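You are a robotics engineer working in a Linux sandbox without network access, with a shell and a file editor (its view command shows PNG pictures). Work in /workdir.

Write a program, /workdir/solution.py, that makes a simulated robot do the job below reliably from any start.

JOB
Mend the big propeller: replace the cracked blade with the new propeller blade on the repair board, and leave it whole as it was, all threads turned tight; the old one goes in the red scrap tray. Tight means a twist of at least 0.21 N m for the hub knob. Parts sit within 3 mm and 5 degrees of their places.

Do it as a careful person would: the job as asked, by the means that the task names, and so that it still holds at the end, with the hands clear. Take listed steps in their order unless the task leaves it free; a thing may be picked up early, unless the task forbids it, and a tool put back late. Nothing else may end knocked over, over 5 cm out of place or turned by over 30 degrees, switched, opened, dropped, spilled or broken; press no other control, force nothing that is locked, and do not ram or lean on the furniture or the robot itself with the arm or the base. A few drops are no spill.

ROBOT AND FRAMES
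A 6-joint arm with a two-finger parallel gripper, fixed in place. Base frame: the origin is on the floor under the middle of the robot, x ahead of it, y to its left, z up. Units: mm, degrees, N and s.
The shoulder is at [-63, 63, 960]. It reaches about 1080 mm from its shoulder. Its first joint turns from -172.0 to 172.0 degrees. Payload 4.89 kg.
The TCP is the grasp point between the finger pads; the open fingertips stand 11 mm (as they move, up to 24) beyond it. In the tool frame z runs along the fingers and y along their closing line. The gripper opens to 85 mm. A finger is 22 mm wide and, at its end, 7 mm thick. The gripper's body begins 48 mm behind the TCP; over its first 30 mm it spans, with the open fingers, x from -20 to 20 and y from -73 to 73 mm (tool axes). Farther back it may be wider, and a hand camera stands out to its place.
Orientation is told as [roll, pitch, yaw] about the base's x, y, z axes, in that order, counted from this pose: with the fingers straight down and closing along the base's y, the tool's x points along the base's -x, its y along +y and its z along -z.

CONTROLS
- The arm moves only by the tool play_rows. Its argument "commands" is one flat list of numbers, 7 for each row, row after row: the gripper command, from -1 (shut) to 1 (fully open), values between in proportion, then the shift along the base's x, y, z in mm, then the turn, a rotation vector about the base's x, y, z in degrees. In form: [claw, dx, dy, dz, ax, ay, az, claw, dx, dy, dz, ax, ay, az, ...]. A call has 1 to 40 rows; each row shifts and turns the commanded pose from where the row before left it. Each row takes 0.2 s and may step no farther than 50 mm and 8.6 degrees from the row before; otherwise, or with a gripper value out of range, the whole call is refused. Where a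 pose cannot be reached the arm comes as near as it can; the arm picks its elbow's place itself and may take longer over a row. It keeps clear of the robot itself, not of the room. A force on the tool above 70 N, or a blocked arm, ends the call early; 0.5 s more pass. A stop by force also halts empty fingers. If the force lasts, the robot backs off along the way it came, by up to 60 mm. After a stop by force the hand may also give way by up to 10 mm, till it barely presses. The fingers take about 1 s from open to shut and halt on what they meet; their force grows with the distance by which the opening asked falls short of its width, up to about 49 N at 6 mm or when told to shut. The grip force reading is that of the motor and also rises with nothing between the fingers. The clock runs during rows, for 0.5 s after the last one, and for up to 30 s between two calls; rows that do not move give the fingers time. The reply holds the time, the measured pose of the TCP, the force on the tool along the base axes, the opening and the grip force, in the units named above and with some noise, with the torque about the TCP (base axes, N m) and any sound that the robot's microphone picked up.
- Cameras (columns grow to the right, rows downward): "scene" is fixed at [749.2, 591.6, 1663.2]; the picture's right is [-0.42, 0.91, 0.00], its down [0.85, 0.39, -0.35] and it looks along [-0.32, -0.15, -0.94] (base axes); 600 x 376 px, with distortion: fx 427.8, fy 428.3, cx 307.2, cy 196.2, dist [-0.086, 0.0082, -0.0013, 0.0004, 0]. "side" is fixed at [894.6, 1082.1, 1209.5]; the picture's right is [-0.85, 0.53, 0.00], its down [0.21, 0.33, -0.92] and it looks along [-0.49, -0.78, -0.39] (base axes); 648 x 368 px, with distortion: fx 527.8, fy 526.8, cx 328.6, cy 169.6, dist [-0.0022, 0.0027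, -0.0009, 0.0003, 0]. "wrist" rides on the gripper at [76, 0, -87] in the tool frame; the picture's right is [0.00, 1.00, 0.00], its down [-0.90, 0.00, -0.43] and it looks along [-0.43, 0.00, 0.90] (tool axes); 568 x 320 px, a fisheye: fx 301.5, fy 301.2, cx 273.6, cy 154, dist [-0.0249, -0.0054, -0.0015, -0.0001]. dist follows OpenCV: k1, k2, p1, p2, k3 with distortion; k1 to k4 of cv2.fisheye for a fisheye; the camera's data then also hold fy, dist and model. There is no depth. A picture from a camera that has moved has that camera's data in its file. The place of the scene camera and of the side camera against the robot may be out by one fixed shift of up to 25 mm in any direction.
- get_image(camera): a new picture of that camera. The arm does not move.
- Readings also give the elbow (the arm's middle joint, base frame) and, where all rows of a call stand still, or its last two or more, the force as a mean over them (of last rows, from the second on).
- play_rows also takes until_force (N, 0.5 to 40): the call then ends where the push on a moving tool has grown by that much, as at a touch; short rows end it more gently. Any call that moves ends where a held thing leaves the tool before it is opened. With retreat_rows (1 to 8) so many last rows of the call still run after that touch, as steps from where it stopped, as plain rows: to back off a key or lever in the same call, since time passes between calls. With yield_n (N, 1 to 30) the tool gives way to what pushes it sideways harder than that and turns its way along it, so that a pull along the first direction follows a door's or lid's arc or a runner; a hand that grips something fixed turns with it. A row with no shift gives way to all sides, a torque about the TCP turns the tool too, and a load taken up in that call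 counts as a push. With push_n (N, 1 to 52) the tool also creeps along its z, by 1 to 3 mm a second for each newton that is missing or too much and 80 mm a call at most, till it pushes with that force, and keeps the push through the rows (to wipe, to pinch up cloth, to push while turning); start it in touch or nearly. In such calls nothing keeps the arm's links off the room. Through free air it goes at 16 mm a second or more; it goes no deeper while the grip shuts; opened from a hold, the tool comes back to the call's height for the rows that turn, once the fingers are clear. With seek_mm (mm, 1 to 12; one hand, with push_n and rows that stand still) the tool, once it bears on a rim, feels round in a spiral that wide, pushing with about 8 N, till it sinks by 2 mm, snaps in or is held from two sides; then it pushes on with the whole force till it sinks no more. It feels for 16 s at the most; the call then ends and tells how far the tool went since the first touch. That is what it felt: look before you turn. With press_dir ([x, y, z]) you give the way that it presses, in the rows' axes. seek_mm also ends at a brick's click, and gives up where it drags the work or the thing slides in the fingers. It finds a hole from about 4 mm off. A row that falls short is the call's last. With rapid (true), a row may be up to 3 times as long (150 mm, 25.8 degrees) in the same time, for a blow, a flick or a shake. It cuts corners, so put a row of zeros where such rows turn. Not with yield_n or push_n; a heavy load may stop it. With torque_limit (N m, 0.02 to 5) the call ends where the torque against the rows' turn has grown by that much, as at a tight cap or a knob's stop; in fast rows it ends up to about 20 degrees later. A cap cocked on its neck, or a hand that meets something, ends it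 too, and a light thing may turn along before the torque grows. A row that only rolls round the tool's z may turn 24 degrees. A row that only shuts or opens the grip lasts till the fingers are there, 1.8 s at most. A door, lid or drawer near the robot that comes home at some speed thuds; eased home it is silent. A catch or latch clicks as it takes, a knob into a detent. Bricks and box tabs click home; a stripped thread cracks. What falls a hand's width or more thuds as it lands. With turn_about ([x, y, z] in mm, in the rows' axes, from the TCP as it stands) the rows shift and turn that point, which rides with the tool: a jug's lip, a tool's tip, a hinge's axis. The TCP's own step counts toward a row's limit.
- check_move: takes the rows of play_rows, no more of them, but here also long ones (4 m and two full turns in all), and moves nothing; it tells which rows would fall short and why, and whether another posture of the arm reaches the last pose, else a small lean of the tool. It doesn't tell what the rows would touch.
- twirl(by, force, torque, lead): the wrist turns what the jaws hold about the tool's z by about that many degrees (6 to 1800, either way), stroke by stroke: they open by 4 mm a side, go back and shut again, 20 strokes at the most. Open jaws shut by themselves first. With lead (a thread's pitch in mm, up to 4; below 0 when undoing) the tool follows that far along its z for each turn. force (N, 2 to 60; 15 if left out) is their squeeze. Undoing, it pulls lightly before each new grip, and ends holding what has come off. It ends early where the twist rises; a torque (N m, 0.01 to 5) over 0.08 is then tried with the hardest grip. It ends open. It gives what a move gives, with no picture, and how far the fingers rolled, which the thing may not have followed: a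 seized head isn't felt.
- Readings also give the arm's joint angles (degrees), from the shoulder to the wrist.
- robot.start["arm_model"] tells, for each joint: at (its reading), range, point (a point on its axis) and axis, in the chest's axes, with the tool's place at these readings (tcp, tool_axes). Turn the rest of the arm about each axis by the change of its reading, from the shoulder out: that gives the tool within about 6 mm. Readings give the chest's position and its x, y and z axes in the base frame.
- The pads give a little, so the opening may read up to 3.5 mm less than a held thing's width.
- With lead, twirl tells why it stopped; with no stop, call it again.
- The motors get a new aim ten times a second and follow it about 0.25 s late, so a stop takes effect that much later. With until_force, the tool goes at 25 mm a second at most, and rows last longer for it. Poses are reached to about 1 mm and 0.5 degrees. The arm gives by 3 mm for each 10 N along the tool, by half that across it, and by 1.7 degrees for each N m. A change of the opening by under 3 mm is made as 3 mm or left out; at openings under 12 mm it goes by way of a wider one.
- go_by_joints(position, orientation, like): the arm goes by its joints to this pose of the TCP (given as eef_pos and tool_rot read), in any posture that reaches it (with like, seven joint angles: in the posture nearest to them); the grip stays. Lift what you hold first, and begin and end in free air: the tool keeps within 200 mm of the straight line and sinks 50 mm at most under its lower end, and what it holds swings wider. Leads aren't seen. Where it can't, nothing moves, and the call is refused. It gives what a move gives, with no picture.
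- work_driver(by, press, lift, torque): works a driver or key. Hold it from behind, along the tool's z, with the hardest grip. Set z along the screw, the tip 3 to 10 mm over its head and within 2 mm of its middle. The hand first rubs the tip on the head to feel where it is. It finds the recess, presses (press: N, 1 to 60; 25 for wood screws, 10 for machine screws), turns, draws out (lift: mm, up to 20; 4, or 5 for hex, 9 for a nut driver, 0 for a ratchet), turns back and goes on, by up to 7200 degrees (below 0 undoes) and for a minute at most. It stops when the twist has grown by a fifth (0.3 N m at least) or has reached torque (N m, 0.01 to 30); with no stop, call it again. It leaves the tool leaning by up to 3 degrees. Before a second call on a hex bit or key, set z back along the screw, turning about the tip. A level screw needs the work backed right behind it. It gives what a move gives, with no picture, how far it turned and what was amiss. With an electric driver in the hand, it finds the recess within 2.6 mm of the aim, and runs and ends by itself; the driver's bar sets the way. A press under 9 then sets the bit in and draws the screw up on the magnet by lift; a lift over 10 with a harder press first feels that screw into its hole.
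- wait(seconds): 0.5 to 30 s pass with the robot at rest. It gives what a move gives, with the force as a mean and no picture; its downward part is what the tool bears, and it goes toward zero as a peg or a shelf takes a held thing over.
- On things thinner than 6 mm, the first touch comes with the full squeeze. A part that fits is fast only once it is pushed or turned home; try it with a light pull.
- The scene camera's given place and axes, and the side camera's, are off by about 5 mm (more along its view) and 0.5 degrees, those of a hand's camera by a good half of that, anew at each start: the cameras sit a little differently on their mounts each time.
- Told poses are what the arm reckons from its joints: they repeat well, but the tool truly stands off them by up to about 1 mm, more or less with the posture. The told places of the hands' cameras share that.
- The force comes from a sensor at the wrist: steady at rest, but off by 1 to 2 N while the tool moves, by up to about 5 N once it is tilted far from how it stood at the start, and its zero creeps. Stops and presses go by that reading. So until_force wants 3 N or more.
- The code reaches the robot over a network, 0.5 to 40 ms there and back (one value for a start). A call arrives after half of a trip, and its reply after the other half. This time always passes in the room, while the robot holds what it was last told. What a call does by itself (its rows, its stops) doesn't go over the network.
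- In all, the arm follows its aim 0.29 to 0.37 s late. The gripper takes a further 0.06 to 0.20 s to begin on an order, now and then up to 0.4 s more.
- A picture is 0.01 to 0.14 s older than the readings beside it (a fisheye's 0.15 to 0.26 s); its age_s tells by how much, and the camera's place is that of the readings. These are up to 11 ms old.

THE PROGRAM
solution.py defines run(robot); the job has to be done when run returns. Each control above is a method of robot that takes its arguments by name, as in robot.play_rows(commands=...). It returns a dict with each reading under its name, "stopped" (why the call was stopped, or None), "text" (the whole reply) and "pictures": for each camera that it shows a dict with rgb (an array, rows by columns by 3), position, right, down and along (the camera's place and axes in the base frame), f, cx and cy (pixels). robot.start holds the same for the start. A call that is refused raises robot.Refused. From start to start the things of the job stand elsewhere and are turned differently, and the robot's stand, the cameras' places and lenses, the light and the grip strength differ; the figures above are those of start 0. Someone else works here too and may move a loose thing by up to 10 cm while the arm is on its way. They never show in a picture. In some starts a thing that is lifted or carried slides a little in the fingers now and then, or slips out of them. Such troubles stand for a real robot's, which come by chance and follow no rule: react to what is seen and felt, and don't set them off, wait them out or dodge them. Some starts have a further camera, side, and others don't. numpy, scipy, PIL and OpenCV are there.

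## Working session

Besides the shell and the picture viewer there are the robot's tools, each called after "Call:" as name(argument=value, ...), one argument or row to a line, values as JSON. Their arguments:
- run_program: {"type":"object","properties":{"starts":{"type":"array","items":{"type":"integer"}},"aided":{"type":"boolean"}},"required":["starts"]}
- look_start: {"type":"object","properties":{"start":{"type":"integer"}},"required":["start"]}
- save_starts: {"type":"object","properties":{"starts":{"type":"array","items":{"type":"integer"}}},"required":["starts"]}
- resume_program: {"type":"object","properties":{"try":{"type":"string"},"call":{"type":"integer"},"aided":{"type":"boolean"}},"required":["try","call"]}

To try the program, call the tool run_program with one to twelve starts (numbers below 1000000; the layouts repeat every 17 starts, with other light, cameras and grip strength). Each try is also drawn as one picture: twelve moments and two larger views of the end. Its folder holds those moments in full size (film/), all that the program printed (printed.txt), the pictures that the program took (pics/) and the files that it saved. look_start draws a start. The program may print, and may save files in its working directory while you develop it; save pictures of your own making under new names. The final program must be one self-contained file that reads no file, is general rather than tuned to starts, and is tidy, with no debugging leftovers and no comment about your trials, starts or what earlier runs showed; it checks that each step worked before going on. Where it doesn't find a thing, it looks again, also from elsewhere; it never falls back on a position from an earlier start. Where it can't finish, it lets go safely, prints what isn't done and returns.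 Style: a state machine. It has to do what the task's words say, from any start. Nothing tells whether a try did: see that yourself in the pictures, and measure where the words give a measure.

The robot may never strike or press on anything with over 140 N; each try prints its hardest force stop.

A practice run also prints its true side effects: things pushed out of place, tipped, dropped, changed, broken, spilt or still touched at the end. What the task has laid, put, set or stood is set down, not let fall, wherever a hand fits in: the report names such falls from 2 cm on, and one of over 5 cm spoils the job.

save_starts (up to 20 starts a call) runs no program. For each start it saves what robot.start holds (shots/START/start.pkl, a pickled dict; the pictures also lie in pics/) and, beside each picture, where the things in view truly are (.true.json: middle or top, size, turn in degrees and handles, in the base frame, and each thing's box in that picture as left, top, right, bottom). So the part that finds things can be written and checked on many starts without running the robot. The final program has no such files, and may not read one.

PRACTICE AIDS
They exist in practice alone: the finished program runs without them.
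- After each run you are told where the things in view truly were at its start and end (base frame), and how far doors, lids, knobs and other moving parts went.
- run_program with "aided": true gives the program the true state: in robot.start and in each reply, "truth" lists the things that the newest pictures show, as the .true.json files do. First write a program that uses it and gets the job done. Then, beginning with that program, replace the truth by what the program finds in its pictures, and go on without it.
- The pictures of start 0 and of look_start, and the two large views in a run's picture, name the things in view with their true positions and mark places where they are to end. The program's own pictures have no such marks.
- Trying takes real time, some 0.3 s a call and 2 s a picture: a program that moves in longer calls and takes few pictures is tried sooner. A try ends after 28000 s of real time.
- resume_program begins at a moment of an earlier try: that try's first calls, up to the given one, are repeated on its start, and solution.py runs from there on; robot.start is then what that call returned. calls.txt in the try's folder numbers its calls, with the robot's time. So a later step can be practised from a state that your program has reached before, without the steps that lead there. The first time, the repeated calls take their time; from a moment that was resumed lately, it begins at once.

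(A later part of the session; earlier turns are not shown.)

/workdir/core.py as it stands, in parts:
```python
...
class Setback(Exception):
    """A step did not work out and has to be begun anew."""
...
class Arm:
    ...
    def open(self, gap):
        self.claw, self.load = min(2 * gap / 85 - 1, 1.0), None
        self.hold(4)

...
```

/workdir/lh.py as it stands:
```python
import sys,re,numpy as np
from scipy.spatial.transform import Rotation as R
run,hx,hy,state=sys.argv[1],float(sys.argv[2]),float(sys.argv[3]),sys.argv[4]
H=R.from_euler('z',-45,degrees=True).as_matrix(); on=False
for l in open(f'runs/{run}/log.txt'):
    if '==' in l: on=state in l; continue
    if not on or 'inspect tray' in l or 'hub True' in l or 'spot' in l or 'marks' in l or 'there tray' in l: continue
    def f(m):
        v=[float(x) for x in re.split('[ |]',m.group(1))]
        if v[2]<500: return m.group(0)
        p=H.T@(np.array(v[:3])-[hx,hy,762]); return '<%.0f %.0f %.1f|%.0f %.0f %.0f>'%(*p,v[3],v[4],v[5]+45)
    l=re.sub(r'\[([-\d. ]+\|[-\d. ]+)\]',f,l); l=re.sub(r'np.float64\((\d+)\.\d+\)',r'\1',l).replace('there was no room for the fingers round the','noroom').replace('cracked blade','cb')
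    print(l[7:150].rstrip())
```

```bash
cd /workdir && sed -n 571,930p core.py
```

```text
class Arm:
    """Moves the hand's frame and keeps track of the commanded pose."""

    def __init__(self, robot):
        self.robot, self.claw, self.load = robot, 1.0, None
        self.gains = np.ones(3)     # for the colours of the hand's camera
        self.shortfalls = 0         # how many goals on end were out of reach
        self.take(robot.start)

    def take(self, reply):
        """Start from a reply after which the commanded pose is not known."""
        self.reply, self.readings, self.still = reply, 1, False
        self.aim = self.pose

    @property
    def pose(self):
        return Pose(self.reply["eef_pos"], euler(self.reply["tool_rot"]))

    @property
    def gap(self):
        return self.reply["finger_gap"]

    def wrist_zero(self, pose):
        """The hand's yaw at which the last joint stands in the middle of its range."""
        now = self.pose.p
        swing = np.degrees(np.arctan2(pose.p[1], pose.p[0]) - np.arctan2(now[1], now[0]))
        return self.reply["joint angles"][0] + wrap(swing)

    def can_turn_to(self, pose):
        return abs(wrap(pose.yaw - self.wrist_zero(pose))) < 163

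    def path(self, goal, step, swing=7.5):
        """Poses from the commanded one to goal. An upright hand turns the way that the last joint allows."""
        steps = max(1, np.linalg.norm(goal.p - self.aim.p) / step)
        if max(self.aim.tilt, goal.tilt) > 70:
            count = 1 + int(np.ceil(max(steps, (self.aim.inverse() @ goal).rotation / swing)))
            return [between(self.aim, goal, share) for share in np.linspace(0, 1, count)]
        joints, zero = self.reply["joint angles"], self.wrist_zero(goal)
        start, end = self.aim.angles, goal.angles
        start[2] = joints[0] - joints[-1] + wrap(start[2] - joints[0] + joints[-1])
        end[2] = start[2] + wrap(end[2] - start[2])
        if abs(end[2] - zero) > 168 and abs(end[2] - start[2]) > 5:
            end[2] = zero + wrap(end[2] - zero)
        count = 1 + int(np.ceil(max(steps, np.abs(end - start).sum() / swing)))
        return [Pose(p, euler(angles))
                for p, angles in zip(np.linspace(self.aim.p, goal.p, count), np.linspace(start, end, count))]

    def rows_to(self, goal, step):
        poses = self.path(goal, step)
        return [[self.claw, *(b.p - a.p), *Rotation.from_matrix(b.R @ a.R.T).as_rotvec(degrees=True)]
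                for a, b in zip(poses, poses[1:])]

    def reaches(self, goal):
        """Whether the arm can go to goal, with a little to spare. A long search in vain is broken off."""
        beyond = Pose(goal.p + 4 * outwards(goal), goal.R)
        commands = [float(number) for row in self.rows_to(beyond, 50)[:40] for number in row]
        short = "would fall short" in self.robot.check_move(commands=commands)
        self.shortfalls = self.shortfalls + 1 if short else 0
        if self.shortfalls > 150:
            self.shortfalls = 0
            raise Setback("the arm does not reach there")
        return not short

    def play(self, rows, **options):
        for i in range(0, len(rows), 40):
            commands = [float(number) for row in rows[i:i + 40] for number in row]
            self.reply = self.robot.play_rows(commands=commands, **options)
            if self.reply["stopped"]:
                break
        why = self.reply["stopped"] or ""
        if "left the tool" in why or (self.load and self.gap < 4):
            self.load = None
            self.take(self.reply)
            raise Setback("the part slipped out of the fingers")
        return why

    def move(self, goal, step=40, touch=None):
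        """Go straight to goal. With touch, stop at so many N and tell whether that happened."""
        start = self.aim
        why = self.play(self.rows_to(goal, step), **({"until_force": touch} if touch else {}))
        self.still = False
        if why and touch and "as much as was asked" in why:
            way = goal.p - start.p
            self.aim = between(start, goal, (self.pose.p - start.p) @ way / max(way @ way, 1e-9))
            return True
        miss = goal.inverse() @ self.pose
        if why or np.linalg.norm(miss.p) > 8 or miss.rotation > 5:
            self.take(self.reply)
            raise Setback("the arm did not get to its goal " + why)
        self.aim = goal
        if np.linalg.norm(self.reply["wrist_force"]) < 2.5:
            self.readings += 1
            self.aim = between(goal, self.pose, 1 / min(self.readings, 8))
        return False

    def hold(self, rows=2, **options):
        self.play([[self.claw, 0, 0, 0, 0, 0, 0]] * rows, **options)
        self.still = True

    def open(self, gap):
        self.claw, self.load = min(2 * gap / 85 - 1, 1.0), None
        self.hold(4)

    def grip(self, *widths):
        """Shut the fingers and tell whether they hold something within these widths.

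        A thing that may turn between the jaws has two widths, and the hand gives way to it.
        """
        self.claw = -1.0
        if np.ptp(widths):
            self.hold(6, yield_n=8)
            self.take(self.reply)
        else:
            self.hold(5)
        self.load = self.gap if min(widths) - 3.5 < self.gap < max(widths) + 2 else None
        return self.load is not None

    def twirl(self, **options):
        self.take(self.robot.twirl(**options))
        self.claw, self.load = 2 * self.gap / 85 - 1, None
        return self.reply["stopped"] or ""

    def look(self, mount):
        if not self.still:
            self.hold()
        picture = self.robot.get_image(camera="wrist")["pictures"]["wrist"]
        return View(picture, mount, self.pose, self.gap, self.gains)


# ---------------------------------------------------------------- the job

TRAVEL_Z = 58           # the empty hand travels so high over the hub's frame
LEAN = ([-42, -28], [42, 52])   # the least and the most roll and pitch of the hand near the board
PARKING = {KNOB: (40, 140), YOKE: (-30, 140), BLADE: (-40, 80)}   # along and before the hub's line
EDGE = 175              # the board's front edge lies so far before the hub's line
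BACK = 35               # to look, the hand goes no farther behind that line: other work stands there
PITCH = 1.0             # of the knob's thread
TIGHT = 0.32            # the twist that the knob is tightened with
SWING = 1.4             # a blade's middle may lie so far off the hub's line
TRIES = 20              # for each state
LOOKOUTS = [(0, 130, 200, False), (-150, 130, 130, False), (150, 130, 130, False),
            (-40, -20, 100, True), (140, -20, 100, True), (-220, -20, 100, True), (0, 260, 200, False)]


class Mender:
    """The state machine. Each state is a method that returns the name of the next state."""

    def __init__(self, robot):
        self.robot, self.arm = robot, Arm(robot)
        self.visits = Counter()     # how often each state was entered
        self.snags = Counter()      # how often the fingers met something on their way round a part
        self.mount = np.zeros(6)    # correction of the hand camera's told pose
        self.hub = None
        self.front = 1              # the sign of the hub's y towards the robot
        self.places = {}            # where each thing was last seen or put
        self.mounted = set()        # the parts known to sit in their seats on the hub
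        self.parked = {}            # the free place that was chosen for each part laid aside
        self.fixed = []             # further blocks to keep clear of
        self.shunned = []           # blocks round places where a part would not go down
        self.survey_view = None     # the board from above, for finding bare places
        self.close_ups = []         # the views of the thing that was inspected last
        self.held, self.grip = None, None   # the held part's name and its pose in the hand

    def run(self):
        state = "survey"
        while state != "done":
            self.visits[state] += 1
            if self.visits[state] > TRIES:
                return self.give_up(state)
            try:
                state = getattr(self, state)()
            except (Setback, self.robot.Refused) as why:
                print(f"{state}: {why}")
                self.regain()

    def regain(self):
        """After a setback: lay down what is still held and lift the hand clear."""
        for lay_down in (self.lay_aside, self.lay_aside, self.lower_here, None):
            try:
                if self.arm.load and lay_down:
                    lay_down()
                if self.held:
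                    self.places[self.held], self.held = self.arm.pose @ self.grip, None
                if self.hub is not None:
                    self.arm.open(max(self.arm.gap + 4, 20))
                    self.rise()
                return
            except (Setback, self.robot.Refused) as why:
                print(f"clearing the hand: {why}")

    def give_up(self, state):
        self.regain()
        print(f"Not done: the job stopped at '{state.replace('_', ' ')}'; this and all later steps are left.")

    # ------------------------------------------------------------ states

    def survey(self):
        """Find the propeller, tell its blades apart, calibrate the camera and find the rest."""
        self.set_hub(self.find_propeller())
        self.balance_colours()
        self.calibrate()
        self.mounted, self.fixed = {"knob", "yoke", "cracked blade", "sound blade"}, []
        self.places = {name: self.seat(name) for name in self.mounted}
        self.survey_view = self.overview(0)
        for name in ("tray", "new blade"):
            self.search(name, self.survey_view) or self.locate(name)
        spare = self.places["new blade"]
        if spare.p[2] - self.board > 11:
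            self.fixed = [(spare, *box) for box in BLADE_RESTS]
        return "unscrew_knob"

    def unscrew_knob(self):
        if not self.knob_on_stud():
            return "park_knob"
        self.measure_hub(hub_edges, 30)
        self.go_round_knob()
        for _ in range(7):
            why = self.arm.twirl(by=-1800, force=15, lead=-PITCH)
            if "come off" in why and self.arm.grip(KNOB.width):
                self.take_over("knob", Pose([0, 0, KNOB.depth - finger_reach(KNOB.width)]))
                self.arm.move(self.arm.aim.raised(8), 4)
                self.lay_aside()
                return "park_knob"
            if why:
                break
            self.centre_on_hub()
        raise Setback("the knob did not come off" + (why and ": " + why))

    def park_knob(self):
        return "park_yoke" if self.park("knob") else "park_knob"

    def park_yoke(self):
        return "scrap_blade" if self.park("yoke") else "park_yoke"

    def scrap_blade(self):
        self.locate("tray")
        if "cracked blade" in self.mounted:
            self.measure_hub(plate_edges(9), 76)
        else:
            self.locate("cracked blade")
            if self.in_tray():
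                return "fit_blade"
        if not self.fetch("cracked blade", 20):
            return "scrap_blade"
        for _ in range(3):
            goal = self.place_in_tray()
            self.carry(goal)
            if not self.still_there("tray"):
                self.locate("tray")
            elif self.set_down(goal):
                return "scrap_blade"
        raise Setback("the blade did not go into the tray")

    def fit_blade(self):
        if self.seated("new blade"):
            return "fit_yoke" if self.droops() else "turn_blade_over"
        if self.places["new blade"].tilt > 120:
            return "turn_blade_over"
        covered = np.linalg.norm(self.places["new blade"].p - self.seat("new blade").p) < 45
        if not (covered or self.measure_hub(plate_edges(40), 70)):
            raise Setback("the hub's pins are not to be seen")
        if self.fetch("new blade"):
            self.insert(PINS_Z - PLATE_Z)
        return "fit_blade"

    def turn_blade_over(self):
        """Lay the new blade with its root over the board's front edge, and roll it over there."""
        self.locate("new blade")
        if self.fetch("new blade", 20):
            blocks, column = self.blocks(), np.vstack([BLADE.shell + z * UP for z in (0, 20, 40, 60)])
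            places = [self.facing_board(x, EDGE + 8, BOARD_Z + 6) for x in range(-270, 271, 10)]
            goal = max(places, key=lambda place: distance_to(blocks, place.out(column)))
            self.carry(goal)
            if not self.set_down(goal):
                raise Setback("the blade did not come to rest at the board's edge")
            self.roll_over(self.locate("new blade"))
        return "fit_blade"

    def fit_yoke(self):
        if self.seated("yoke"):
            return "fit_knob"
        self.measure_hub(plate_edges(9), 76)
        if self.fetch("yoke"):
            self.insert(STUD_Z + YOKE.half[2])
        return "fit_yoke"

    def fit_knob(self):
        if self.knob_on_stud():
            return "screw_knob_down"
        if not self.measure_hub(yoke_edges, 30) and not self.seated("yoke"):
            return "fit_yoke"
        if not self.fetch("knob"):
            return "fit_knob"
        on_stud = self.hub.moved(z=STUD_Z + KNOB.half[2])
        self.carry(on_stud, 7)
        self.measure_grip()
        if np.abs(self.grip.p[:2]).max() > 2:
            raise Setback("the knob sits off the middle of the fingers")
        self.arm.move(self.hand_for(on_stud.raised(5)), 5)
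        if not self.arm.move(self.hand_for(on_stud.raised(-6)), 1, touch=5):
            raise Setback("the knob did not meet the stud")
        self.arm.twirl(by=900, force=15, lead=PITCH, torque=TIGHT)
        self.held, self.places["knob"] = None, on_stud.raised(-2.5)
        return "screw_knob_down"

    def screw_knob_down(self):
        if self.arm.pose.p[2] > self.over_knob(0, 9).p[2]:
            if not self.knob_on_stud():
                return "fit_knob"
            self.go_round_knob()
        for _ in range(4):
            self.centre_on_hub()
            why = self.arm.twirl(by=900, force=15, lead=PITCH, torque=TIGHT)
            if why:
                break
        self.arm.open(42)
        if not self.knob_on_stud():
            return "fit_knob"
        stiff, rise = "torque" in why, self.knob_top() - self.hub.p[2] - KNOB_TOP_Z
        if stiff and rise < 1.2:
            return "tighten_knob"
        print(f"screw_knob_down: the knob stands {rise:.1f} mm high and is {'stiff' if stiff else 'loose'}")
        return "unscrew_knob" if stiff or rise > 5 else "screw_knob_down"

    def tighten_knob(self):
        """A jolt between the jaws can end a stroke early, so the twist has to be reached thrice more."""
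        self.go_round_knob()
        ends = [self.arm.twirl(by=200, force=15, lead=PITCH, torque=TIGHT) for _ in range(3)]
        self.arm.open(42)
        return "check" if all("torque" in why for why in ends) else "screw_knob_down"

    def check(self):
        self.measure_hub(hub_edges, 30)
        swing = max(abs(self.blade_swing(name)) for name in ("new blade", "sound blade"))
        if swing > SWING and self.visits["straighten_blades"] < 4:
            return "straighten_blades"
        self.locate("tray")
        self.locate("cracked blade")
        if not self.in_tray():
            return "scrap_blade"
        self.look_from(self.hub.moved(y=80 * self.front, z=140))
        print("The propeller is mended." if swing < 3 else "Not done: a blade stays out of line.")
        return "done"

    def straighten_blades(self):
        """Ease the knob and bring the blades into line. The knob is tightened again in any case."""
        self.go_round_knob()
        self.arm.twirl(by=-120, force=30, lead=-PITCH)
        for name in ("new blade", "sound blade"):
            try:
                self.straighten(name)
            except Setback as why:
                print(f"straighten_blades: {why}")
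                self.regain()
        return "screw_knob_down"

    # ------------------------------------------------------------ where things are

    @property
    def board(self):
```

```bash
cd /workdir && sed -n 1205,1625p core.py
```

```text
            self.places[name] = pose
        return score > 0.25

    def reachable(self, hand, ahead):
        """The hand pose, or its opposite if the wrist cannot turn to it, moved so far ahead."""
        return (hand if self.arm.can_turn_to(hand) else hand.moved(yaw=180)).moved(ahead)

    @staticmethod
    def attitudes(name, pose):
        """The ways in which a thing may lie at this pose."""
        if name == "knob":
            slants = [(0, 0), *product(range(0, 180, 30), [90]), *product(range(0, 360, 90), [35])]
            return [level(pose.p, yaw).moved(pitch=pitch) for yaw, pitch in slants]
        rolls = {"tray": [0], "yoke": [0, 45, -45, 90]}.get(name, [0, 35, -35, 180])
        return [pose.moved(roll=roll) for roll in rolls]

    def canonical(self, name, pose):
        """Of the poses that look the same, the one most like the hub's.

        A yoke on its side is taken to have rolled away from the stand. A slanted knob has its y level.
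        """
        away = self.hub.R[:, 1] * np.sign(self.hub.into(pose.p)[1])
        if name in ("yoke", "knob") and pose.R[:, 2] @ (UP + 0.5 * away) < 0:
            pose = pose.moved(roll=180)
        if name == "knob" and pose.tilt > 12:
            return pose.moved(yaw=np.degrees(np.arctan2(pose.R[2, 1], pose.R[2, 0])))
        yaws = {"knob": range(0, 360, 2), "yoke": (0, 180), "tray": (0, 180)}.get(name, (0,))
        return max((pose.moved(yaw=yaw) for yaw in yaws), key=lambda p: p.R[:, 0] @ self.hub.R[:, 0])

    def measure_grip(self):
        """See how a part that is held the plain way sits in the fingers now."""
        if not self.plain_grip(20):
            return
        shape, view = SHAPES[self.held], self.arm.look(self.mount)
        edges = root_edges if shape is BLADE else shape.edges
        spread = {YOKE: [2, 0.5, 2, 0, 3, 0.3], KNOB: [1.5, 0.5, 1.5, 0, 0, 0],
                  BLADE: [1, 0.5, 0.7, 0, 2, 0]}[shape]
        score, pose, _ = adjust([view], edges, view.hand @ self.grip, spread, (6, 4, 3, 2))
        if score > 0.5:
            self.grip = view.hand.inverse() @ pose

    # ------------------------------------------------------------ moving the hand

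    def above(self, hand):
        """The hand drawn back along its fingers to the height for travelling."""
        return hand.moved(z=max(self.hub.p[2] + TRAVEL_Z - hand.p[2], 0) / hand.R[2, 2])

    def rise(self):
        if self.arm.aim.p[2] < self.hub.p[2] + TRAVEL_Z - 1:
            self.arm.move(self.above(self.arm.aim), 20)

    def travel(self, goal, gap=None):
        """Go clear over everything to above goal, with the fingers opened to gap."""
        self.rise()
        if gap is not None:
            self.arm.open(gap)
        goal = self.above(goal)
        if self.arm.aim.p[2] > goal.p[2] + 150:
            self.arm.move(goal.raised(100))
        self.arm.move(goal, 20 if self.held else 40)

    def has_room(self, hand, points, blocks, room):
        """Whether points of the hand keep room from the blocks on its way down, and the arm gets there."""
        (roll, pitch, _), top = hand.angles, self.above(hand)
        if not (np.clip([roll, pitch], *np.add(LEAN, [[-3], [3]])) == [roll, pitch]).all():
            return False
        return (self.arm.can_turn_to(hand)
                and all(distance_to(blocks, between(hand, top, share).out(points)) > room
                        for share in (0, 0.08, 0.16, 0.25, 0.35, 0.5, 0.7))
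                and self.arm.reaches(top))

    def over_knob(self, yaw, rise):
        height = SEATS["knob"].p[2] + rise - KNOB.depth + finger_reach(KNOB.width)
        return level(self.hub.p + height * UP, yaw)

    def go_round_knob(self):
        rise = np.clip(self.places["knob"].p[2] - self.seat("knob").p[2] - 0.5, 0, 7)
        self.travel(self.over_knob(self.hub.yaw, rise), 42)
        if self.arm.move(self.over_knob(self.hub.yaw, rise), 5, touch=8):
            raise Setback("the fingers did not get round the knob")

    def centre_on_hub(self):
        lowest = self.over_knob(0, 0).p[2]
        self.arm.move(level([*self.hub.p[:2], max(self.arm.aim.p[2], lowest)], self.arm.aim.yaw))

    def round_blade(self, name):
        """A hand pose with the fingers on both sides of a mounted blade's tip, leaning if it is far."""
        for lean, yaw in product((0, 12, 24, 36), (0, 180)):
            tips = self.seat(name).moved(yaw=0.2).moved(133 + 0.2 * lean, 0, -12, pitch=-lean)
            hand = tips.moved(z=finger_reach(24), yaw=yaw)
            if self.has_room(hand, hand_points(24, 50), self.blocks(but=name), 3) and self.arm.reaches(hand):
                return hand
        raise Setback(f"the fingers cannot get round the {name}")

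    def hand_for(self, goal):
        return goal @ self.grip.inverse()

    # ------------------------------------------------------------ handling parts

    @staticmethod
    def righting(grip):
        """The hand's lean that brings a part held so as near to upright as it can come."""
        axis = np.cross(grip.R[:, 2], UP)[:2]
        roll, pitch = np.clip(grip.tilt * axis / (np.linalg.norm(axis) + 1e-9), *LEAN)
        return Pose([0, 0, 0], turn([roll, pitch, 0]))

    def grips(self, name):
        """Ways to take a part where it lies, the best first: (its pose in the hand, its widths).

        The hand is square to the part, or else level round a part that leans.
        """
        shape, pose, ways = SHAPES[name], self.places[name], []
        if shape is BLADE:
            pose = face_up(pose)
        quarter = max(turn([[0, 0, 0], [180, 0, 0], [90, 0, 0], [-90, 0, 0], [0, 90, 0], [0, -90, 0]]),
                      key=lambda R: (pose.R @ R)[2, 2])
        half = np.round(np.abs(quarter.T @ shape.half), 1)
        for spin in range(-180, 180, 15 if half[0] == half[1] else 180 if shape is BLADE else 90):
            lying = (pose @ Pose([0, 0, 0], quarter)).moved(yaw=spin)
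            length, width = 2 * (half[1::-1] if spin % 180 else half[:2])
            lean = np.degrees(np.arctan2(lying.R[2, 1], lying.R[2, 2]))
            shifts = [shift for shift in (0, 8, -8, 18, -18, 30, -30) if abs(shift) <= max(length / 2 - 8, 0)]
            rolls = (0, -lean) if abs(lean) > 5 else (0,)
            for roll, shift, pitch, lift in product(rolls, shifts, (0, 14, -14, 28, -28, 42), (0, 2)):
                _, across, height = np.abs(turn([roll, 0, 0])) @ [0, width, 2 * half[2]]
                slant = np.radians(abs(pitch))
                depth = min(shape.depth, (height / 2 - 1.3 - 11 * np.sin(slant)) / np.cos(slant)) - lift
                hand = lying.moved(shift, roll=roll).moved(pitch=pitch).moved(z=finger_reach(across) - depth)
                grip = hand.inverse() @ pose
                cost = (abs(spin) / 30 + abs(shift) / 3 + abs(pitch) / 2 + abs(roll) / 2 + 3 * lift
                        + 40 * (width > 70) + max((self.righting(grip) @ grip).tilt, 45))
                ways.append((cost, hand.inverse() @ self.places[name], (width, max(width, across))))
        return [way[1:] for way in sorted(ways, key=lambda way: way[0])]

    def plan_grip(self, name):
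        """A grip for which the hand has room: (the part's pose in the hand, widths, opening), or None."""
        pose, blocks, grips = self.places[name], self.blocks(but=name), self.grips(name)
        floor = min(self.board, pose.out(np.vstack(SHAPES[name].solids))[:, 2].min())
        for room, (grip, widths), slack in product((3, 1), grips, (16, 10)):
            hand, gap = pose @ grip.inverse(), min(round(widths[1]) + slack, 85)
            shut = hand.out(hand_points(widths[0] + 1))
            if (shut[:, 2].min() > floor + 0.3 and distance_to(blocks, shut) > 0.5
                    and self.has_room(hand, hand_points(gap), blocks, room + 2 * self.snags[name])):
                return grip, widths, gap
        return None

    def pushes(self, name):
        """Ways to push a part, first those that give the fingers most room round it.

        Each is a frame whose x points into the face that is pushed, and the shift.
        """
        shape, pose, blocks = SHAPES[name], self.places[name], self.blocks(but=name)
        start = level(pose.p, self.hub.yaw if shape is KNOB else pose.yaw)
        fingers = hand_points(shape.width + 12) + (finger_reach(shape.width) + 2 - shape.half[2]) * UP
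        spine = grid(np.linspace(shape.shell[:, 0].min(), shape.shell[:, 0].max(), 12), [0], 1)
        least, ways = min(distance_to(blocks, start.out(spine)), 4) - 1, []
        for face, slant in product((0, 90, -90) if shape is BLADE else (0, 90, -90, 180), (0, 35, -35)):
            for length in range(10, 121, 5):
                x, y, _ = turn([0, 0, face + slant]) @ [length, 0, 0]
                end = start.moved(x, y, yaw=-0.5 * y * (shape is BLADE))
                u, v, _ = self.hub.into(end.p)
                if distance_to(blocks, end.out(spine)) < least or abs(u) > 270 or v * self.front > 140:
                    break
                room = min(distance_to(blocks, end.out(fingers)), 8)
                ways.append((length / 25 + abs(slant) / 30 - room, start.moved(yaw=face), end.p - start.p))
        return [way[1:] for way in sorted(ways, key=lambda way: way[0])]

    def push_clear(self, name):
        """With the shut fingers behind it, push a part to where there is more room."""
        pose, points, blocks = self.places[name], hand_points(0), self.blocks(but=name)
        away = self.hub.R[:, 1] * np.sign(self.hub.into(pose.p)[1])
        ways = product(self.pushes(name), (0, 20), (0, 4, -4, 8, -8), (90, -90, 0, 180))
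        for (face, shift), lean, aside, yaw in ways:
            hand = Pose(face.p, turn(lean * np.cross(UP, away)) @ face.moved(yaw=yaw).R)
            block, tips = face.into(pose.out(SHAPES[name].solids[0])), face.into(hand.out(points))
            tips = tips[tips[:, 2] < tips[:, 2].min() + 8]
            hand.p = face.out([block[:, 0].min() - tips[:, 0].max() - 3, aside - tips[:, 1].mean(),
                               max(block[:, 2].min(), self.board - face.p[2]) - tips[:, 2].min() + 2])
            start, end = hand.p + 3 * face.R[:, 0], hand.p + 3 * face.R[:, 0] + shift
            passed = (Pose(p, hand.R).out(points) for p in np.linspace(start, end, 8))
            if (all(distance_to(blocks, shifted) > 1.5 for shifted in passed)
                    and self.has_room(hand, points, blocks, 1.5)):
                self.travel(hand, 0)
                self.arm.move(hand.moved(z=20), 10)
                height = self.arm.aim.p[2] - hand.p[2] + 1 if self.arm.move(hand, 3, touch=5) else 0
                if height < 4.5:
                    for p in (start, end):
                        self.arm.move(Pose(p + height * UP, hand.R), 3, touch=9)
                    self.places[name] = Pose(pose.p + (self.arm.aim.p - start) * [1, 1, 0], pose.R)
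                    self.arm.move(Pose(self.arm.aim.p - 3 * face.R[:, 0], hand.R))
                return

    def pick(self, name):
        """Grip a part where it was seen and lift it free."""
        plan = self.plan_grip(name)
        if plan is None:
            for other in self.neighbours(name):
                self.locate(other)
            plan = self.plan_grip(name)
        if plan is None:
            self.push_clear(name)
            self.snags[name] = 0
            raise Setback(f"there was no room for the fingers round the {name}")
        grip, widths, gap = plan
        hand = self.places[name] @ grip.inverse()
        self.travel(hand, gap)
        self.arm.move(hand.moved(z=25), 20)
        if name in self.mounted:
            self.mounted.remove(name)
        elif self.still_there(name):
            hand = self.places[name] @ grip.inverse()
            self.arm.move(hand.moved(z=14), 10)
        else:
            raise Setback(f"the {name} is no longer where it was")
        if self.arm.move(hand, 3, touch=6) and np.linalg.norm(self.arm.pose.p - hand.p) > 2.5:
            self.snags[name] += 1
            raise Setback(f"the fingers did not get round the {name}")
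        self.snags[name] = 0
        if not self.arm.grip(*widths):
            raise Setback(f"the fingers did not close on the {name}")
        if name == "knob" and grip.tilt < 45:
            grip = grip.moved(yaw=-grip.yaw)
        self.take_over(name, Pose(self.arm.pose.into(self.places[name].p) * [1, 0, 1], grip.R))
        if self.arm.move(self.arm.aim.moved(z=18 if hand.tilt < 10 else 35), 4, touch=15):
            self.arm.open(gap)
            raise Setback(f"the {name} is caught")
        self.measure_grip()

    def take_over(self, name, grip):
        self.held, self.grip = name, face_up(grip) if SHAPES[name] is BLADE else grip
        self.places.pop(name, None)
        self.mounted.discard(name)

    def plain_grip(self, slant=6):
        """Whether the part is held from above, near its middle and across its width."""
        return self.grip.rotation < slant and abs(self.grip.p[0]) < max(6, slant / 2)

    def fetch(self, name, slant=6):
        """Pick a part up for use. One that could only be gripped askew is laid down flat first."""
        self.pick(name)
        if self.plain_grip(slant):
            return True
        self.lay_aside()
        return False

    def clear_height(self, goal):
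        """The height of the hand at which it and its load just pass over all on the way to goal."""
        load = np.vstack([self.grip.out(SHAPES[self.held].shell), hand_points(self.arm.load)])
        points = np.vstack([pose.at_height(0).out(load) for pose in self.arm.path(goal, 8, 4)])
        height = self.board - points[:, 2].min()
        for frame, low, high in self.blocks():
            corners = frame.out(list(product(*zip(low, high))))
            flat = level(frame.p, frame.yaw)
            outer, local = flat.into(corners)[:, :2], flat.into(points)[:, :2]
            over = ((local > outer.min(0) - 5) & (local < outer.max(0) + 5)).all(1)
            if over.any():
                height = max(height, corners[:, 2].max() - points[over, 2].min())
        return height

    def carry(self, goal, above=12):
        """Bring the held part to above goal, no higher than needed.

        The stand is left or met squarely, a blade with its tip turned away from the tray.
        """
        end, blade = self.hand_for(goal), SHAPES[self.held] is BLADE
        legs = [end]
        for near, far in ((self.arm.aim, end), (end, self.arm.aim)):
            x, y, _ = self.hub.into(near.p)
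            if abs(y) < 35 <= abs(self.hub.into(far.p)[1]):
                axes = turn(-12 * self.front * UP) @ near.R if blade else near.R
                legs.insert(0, Pose(self.hub.out([x, 70 * self.front, 0]), axes))
        for leg in legs:
            height = self.clear_height(leg) + 16
            if leg is end:
                height = max(height, end.p[2] + above)
            if abs(height - self.arm.aim.p[2]) > 2:
                self.arm.move(self.arm.aim.at_height(height), 15)
            self.arm.move(leg.at_height(height), 25)

    def set_down(self, goal):
        """Lower the part to goal and let go once it rests there. Tells whether it did."""
        self.measure_grip()
        hand = self.hand_for(goal)
        touched = self.arm.move(hand.raised(-16), 3, touch=4)
        if touched and self.arm.pose.p[2] > hand.p[2] + 9:
            self.arm.move(self.arm.aim.raised(15), 5)
            return False
        self.let_go(self.arm.pose @ self.grip)
        return True

    def lower_here(self):
        self.arm.move(self.arm.aim.at_height(self.board), 3, touch=4)
        self.let_go(self.arm.pose @ self.grip)

    def let_go(self, place):
        """Open the fingers. A leaning part sinks onto the lower one and tips over as that is drawn out."""
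        width = self.arm.gap
        self.places[self.held], self.held = place, None
        if abs(self.arm.aim.angles[0]) > 15:
            self.arm.move(self.arm.aim.raised(1))
            self.arm.open(width + 4.5)
            self.arm.move(self.arm.aim.moved(z=16), 3)
        self.arm.open(width + 10)
        self.rise()

    def free_spot(self):
        """A pose for the held part on bare board, as upright as can be, with room to take it up again."""
        shape, blocks, view = SHAPES[self.held], self.blocks() + self.shunned, self.survey_view
        lean, spots = self.righting(self.grip), []
        wanted = PARKING[shape] if lean.tilt < 10 else (-10, 90)
        low, high = shape.shell.min(0), shape.shell.max(0)
        footprint = grid(np.linspace(low[0], high[0], 12), np.linspace(low[1], high[1], 4), 0)
        patch = np.vstack([footprint, grid((-12, 0, 12), (-28, 28), 0)])
        jaws = np.vstack([box_points(box, 14) for box in finger_boxes(shape.width + 16)]) + 26 * UP
        for rank, yaw in enumerate((-(lean @ self.grip).yaw, 0, 180, -90 * self.front)):
            part = self.hub.moved(yaw=yaw) @ lean @ self.grip
            part.p = -part.R @ shape.middle * [1, 1, 0]
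            lowest = part.out(np.vstack(shape.solids))[:, 2].min()
            for x, y in product(range(-250, 251, 10), range(60, 141, 10)):
                pose = Pose(part.p + self.hub.out([x, y * self.front, BOARD_Z - lowest]), part.R)
                ground = level(pose.p, pose.yaw).at_height(self.board)
                bare = np.mean(view.colours[(*view.index(ground.out(patch)), WOOD)] > 0.5)
                room = min(distance_to(blocks, ground.out(footprint + 8 * UP)), 11)
                handy = np.clip(distance_to(blocks, ground.out(jaws)), -2, 3)
                detour = np.hypot(*np.subtract(wanted, [x, y])) + 60 * rank
                spots.append((detour - 25 * room - 40 * handy - 600 * bare, pose))
        fingers = hand_points(self.arm.load + 1, self.arm.load + 10)
        for _, pose in sorted(spots, key=lambda item: item[0])[:600]:
            if self.has_room(self.hand_for(pose), fingers, blocks, 3):
                return pose
        raise Setback("there is no free place on the board")

    def lay_aside(self):
        for _ in range(3):
            goal = self.free_spot()
            if self.plain_grip():
                self.parked[self.held] = goal.p
            self.carry(goal)
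            if self.set_down(goal):
                return
            taken = level(goal.p, self.hub.yaw).at_height(self.board)
            self.shunned.append((taken, [-30, -30, 0], [30, 30, 25]))
        raise Setback("there is no free place on the board")

    def park(self, name):
        """Tell whether the part lies out of the way; if not, lay it aside."""
        pose, distance = self.locate(name), 120 if self.visits["park_" + name] < TRIES / 3 else 50
        aside = (abs(self.hub.into(pose.p)[1]) > distance
                 or np.linalg.norm(pose.p - self.parked.get(name, np.inf)) < 15)
        if aside and pose.p[2] < self.board + 10 and pose.tilt < 10:
            return True
        self.pick(name)
        self.lay_aside()
        return False

    def insert(self, depth):
        """Lower the held part over the pins, feeling round for them if it lands on their tops."""
        name = self.held
        seat = self.seat(name)
        self.carry(seat, depth + 6)
        self.measure_grip()
        offsets = [(0, 0), (1, 0), (-1, 0), (0, 1), (0, -1), (1, 1), (-1, -1), (1, -1), (-1, 1),
                   (2, 0), (-2, 0), (0, 2), (0, -2), (3, 0), (-3, 0)]
        for x, y in offsets:
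            hand = self.hand_for(seat.moved(1.1 * x, 1.1 * y))
            self.arm.move(hand.raised(depth + 4), 5)
            touched = self.arm.move(hand.raised(-5), 1.5, touch=6)
            height = self.arm.pose.p[2] - hand.p[2]
            if touched and 2 < height < depth - 2.5:
                self.arm.move(hand.raised(-3), 1, touch=12)
                height = self.arm.pose.p[2] - hand.p[2]
            if height < 3:
                self.let_go(seat.raised(0.2))
                return
            self.arm.move(self.arm.aim.at_height(hand.p[2] + max(depth, height) + 4), 5)
            if (x, y) in ((0, 0), (0, -1)):
                self.measure_grip()
        raise Setback(f"the {name} did not go onto the pins")

    def roll_over(self, blade):
        """Take an overhanging root end on, with the hand nearly level, and give it a half turn.

        The blade then meets the board tip first and swivels flat between the pads. If it does not
        come down, it is put back as it lay.
        """
        hand = level(blade.p, blade.yaw).moved(pitch=-77).moved(z=finger_reach(BLADE.width) - 3)
        over, high = hand.moved(yaw=-168), self.hub.p[2] + TRAVEL_Z
        upright = level(hand.p, blade.yaw).at_height(high)
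        self.travel(upright, 32)
        if not self.arm.reaches(hand):
            raise Setback("the hand cannot lie level before the table")
        try:
            self.arm.move(hand.at_height(high))
            if self.arm.move(hand, 5, touch=6) or not self.arm.grip(BLADE.width):
                raise Setback("the fingers did not get round the blade's root")
            for goal in (over, hand):
                self.arm.move(self.arm.aim.at_height(hand.p[2] + 88), 10)
                self.arm.move(goal.raised(88))
                self.arm.move(goal, 3, touch=8)
                if self.arm.pose.p[2] < goal.p[2] + 12:
                    break
        finally:
            self.arm.open(32)
            for pose in (self.arm.aim.at_height(high), hand.at_height(high), upright):
                self.arm.move(pose, 15)

    def straighten(self, name):
        """Let the jaws, a little wider than the blade, push it into line."""
        for gap in (26, 24, 22.5):
            if abs(self.blade_swing(name)) < 0.7:
                return
            hand = self.round_blade(name)
            self.travel(hand, 50)
            if self.arm.move(hand, 5, touch=4):
                raise Setback(f"the fingers did not get round the {name}")
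            self.arm.open(gap)
            self.arm.open(50)


def run(robot):
    Mender(robot).run()
```

```bash
cd /workdir && python3 lh.py 050_start1739 704 605 park_knob | grep -v "short row" | cut -c1-150 | sed -n 1,70p; grep "short row" runs/050_start1739/log.txt | sed -n '1p;30p;60p' | cut -c1-420
```

```text
#103   inspect knob True 0.77 0.77 <-1 -65 8.2|180 -0 0> err [0.2 0.4 1.5] yaw -101 tilt 180
#104   plan knob ([0.0 0.0 -22.3|165.1 24.0 -33.2], (27, 27), 43)
#109   there knob True [0.65] <0 -64 8.2|180 0 0> err [1.4 0.4 1.5] yaw -101 tilt 180
#113   grip knob [] [-0.2 -0.0 -22.2|165.1 24.0 -33.2] err [-14.9   5.1  31.3] yaw -101 tilt 180
#114   free [-10.0 -100.0 -44.0|109.4 58.5 -73.3] hand [7.6 -100.0 -30.5|0.0 52.0 0.0]
#125 PRINT park_knob: there is no free place on the board
#135 PRINT clearing the hand: there is no free place on the board
#145 PRINT clearing the hand: there is no free place on the board
#146     touch at <7 -99 27.7|0 52 0> goal z 763.2 [1.0, 1.5, -0.3]
#146   let go knob <-10 -99 14.2|110 58 -73> hand <7 -99 27.7|0 52 0>
#162   inspect knob True 0.88 0.88 <-9 -98 12.9|0 -88 -0> err [-0.6  1.5 -0.1] yaw -135 tilt 90
#163   plan knob ([-0.0 0.0 -18.0|0.0 -90.0 0.0], (27, 27), 43)
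#168   there knob True [0.61] <-9 -99 13.8|0 -88 -0> err [-0.9  1.1  0.8] yaw -135 tilt 90
#172   grip knob [] [0.0 -0.0 -18.6|0.0 -90.0 0.0] err [-1.1  1.1 18.5] yaw -135 tilt 90
#180 PRINT park_knob: there is no free place on the board
#188 PRINT clearing the hand: there is no free place on the board
#196 PRINT clearing the hand: there is no free place on the board
#197     touch at <-8 -99 32.5|0 3 -0> goal z 763.2 [0.3, 0.2, 1.0]
#197   let go knob <-9 -99 13.9|4 -87 -5> hand <-8 -99 32.5|0 3 -0>
#213   inspect knob True 0.73 0.73 <-8 -99 11.7|-180 -88 179> err [-0.3  0.5 -1.3] yaw -135 tilt 90
#214   plan knob ([-0.0 0.0 -18.0|0.0 -90.0 0.0], (27, 27), 43)
#219   there knob True [0.77] <-8 -99 13.6|-180 -88 179> err [-0.3  0.6  0.6] yaw -135 tilt 90
#223   grip knob [] [0.5 -0.0 -18.2|0.0 -90.0 0.0] err [-0.6  0.9 18.2] yaw -135 tilt 90
#230 PRINT park_knob: there is no free place on the board
#237 PRINT clearing the hand: there is no free place on the board
#244 PRINT clearing the hand: there is no free place on the board
#245     touch at <-10 -99 30.9|0 -2 -1> goal z 763.2 [0.2, 0.1, 0.6]
#245   let go knob <-8 -99 12.7|177 -88 182> hand <-10 -99 30.9|0 -2 -1>
#261   inspect knob True 0.78 0.78 <-7 -95 12.2|-0 -87 1> err [ 0.7 -0.2 -0.8] yaw -136 tilt 90
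#262   plan knob ([-0.0 0.0 -18.0|0.0 -90.0 0.0], (27, 27), 43)
#267   there knob True [0.71] <-8 -95 11.0|0 -87 1> err [ 0.9  0.2 -2.1] yaw -136 tilt 90
#271   grip knob [] [1.0 0.0 -18.1|0.0 -90.0 0.0] err [ 1.4 -1.4 15.7] yaw -136 tilt 90
#279 PRINT park_knob: there is no free place on the board
#287 PRINT clearing the hand: there is no free place on the board
#295 PRINT clearing the hand: there is no free place on the board
#296     touch at <-6 -95 29.1|-0 3 1> goal z 763.2 [0.4, 0.5, 1.2]
#296   let go knob <-6 -95 11.0|-2 -87 2> hand <-6 -95 29.1|-0 3 1>
#312   inspect knob True 1.0 1.0 <-5 -96 12.3|-180 -88 181> err [ 1.  -0.6 -0.7] yaw -134 tilt 90
#313   plan knob ([0.0 0.0 -18.0|-0.0 -90.0 0.0], (27, 27), 43)
#318   there knob True [0.82] <-5 -95 10.2|180 -88 181> err [ 1.4 -0.3 -2.8] yaw -134 tilt 90
#322   grip knob [] [0.2 0.0 -18.0|-0.0 -90.0 0.0] err [ 0.9  0.4 14.5] yaw -134 tilt 90
#329 PRINT park_knob: there is no free place on the board
#336 PRINT clearing the hand: there is no free place on the board
#343 PRINT clearing the hand: there is no free place on the board
#344     touch at <-6 -96 28.1|0 -2 1> goal z 763.2 [0.5, 0.4, 1.3]
#344   let go knob <-5 -96 10.1|176 -88 185> hand <-6 -96 28.1|0 -2 1>
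#360   inspect knob True 0.87 0.87 <-6 -96 12.7|-0 -88 2> err [ 0.7  0.2 -0.3] yaw -134 tilt 90
#361   plan knob ([0.0 0.0 -18.0|0.0 -90.0 0.0], (27, 27), 43)
#366   there knob True [0.73] <-6 -96 11.5|-0 -88 2> err [ 0.7  0.3 -1.5] yaw -134 tilt 90
#370   grip knob [] [0.7 0.0 -18.2|0.0 -90.0 0.0] err [ 0.2 -1.8 16.3] yaw -134 tilt 90
#378 PRINT park_knob: there is no free place on the board
#386 PRINT clearing the hand: there is no free place on the board
#394 PRINT clearing the hand: there is no free place on the board
#395     touch at <-5 -98 29.7|0 2 2> goal z 763.2 [0.3, 0.2, 0.9]
#395   let go knob <-5 -98 11.5|5 -88 -3> hand <-5 -98 29.7|0 2 2>
#411   inspect knob True 0.99 0.99 <-4 -98 12.1|180 -88 181> err [ 1.2 -0.5 -0.9] yaw -133 tilt 90
#412   plan knob ([-0.0 0.0 -18.0|0.0 -90.0 0.0], (27, 27), 43)
#417   there knob True [0.96] <-4 -98 10.4|-180 -88 181> err [ 1.4 -0.4 -2.6] yaw -133 tilt 90
#421   grip knob [] [-0.5 0.0 -17.8|0.0 -90.0 0.0] err [-0.2 -0.3 14.9] yaw -133 tilt 90
#425 PRINT park_knob: there is no free place on the board
#429 PRINT clearing the hand: there is no free place on the board
#433 PRINT clearing the hand: there is no free place on the board
#434     touch at <-5 -98 28.4|0 -2 1> goal z 763.2 [0.4, 0.3, 1.1]
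#434   let go knob <-5 -98 10.6|177 -88 184> hand <-5 -98 28.4|0 -2 1>
#450   inspect knob True 0.82 0.82 <-7 -98 13.3|-0 -88 3> err [-0.   0.   0.3] yaw -134 tilt 90
#451   plan knob ([-0.0 -0.0 -18.0|0.0 -90.0 0.0], (27, 27), 43)
#456   there knob True [0.73] <-7 -98 11.3|0 -88 3> err [ 0.2  0.4 -1.7] yaw -134 tilt 90
#460   grip knob [] [-0.7 -0.0 -17.7|0.0 -90.0 0.0] err [ 0.1 -0.4 16.8] yaw -134 tilt 90
#464 PRINT park_knob: there is no free place on the board
#468 PRINT clearing the hand: there is no free place on the board
 305.4 #116     short row 5, 6, 7, 8, 9, 10, 11, 12, 13, 14, 15, 16, 17, 18, 19, 20, 21, 22, 23, 24 (row
 305.4 #145     short row 2, 3, 4, 5, 6, 7, 8, 9, 10 (row 2: joint 3 at its end (1 is at the shoulder); 
 431.8 #229     short row 15, 16, 17, 18, 19, 20, 21, 22, 23, 24, 25, 26, 27, 28, 29, 30, 31, 32 (row 15
```

```bash
cd /workdir && python3 - <<'E'
s=open('core.py').read()
old='''                return pose
        raise Setback("there is no free place on the board")

    def lay_aside'''
new='''                return pose
        self.shunned.clear()
        raise Setback("there is no free place on the board")

    def lay_aside'''
assert s.count(old)==1
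open('core.py','w').write(s.replace(old,new))
E
cp core.py core_v12.py && cp core.py solution.py && python3 -c "import solution" && diff core_v11.py core_v12.py
```

```text
1534a1535
>         self.shunned.clear()
```

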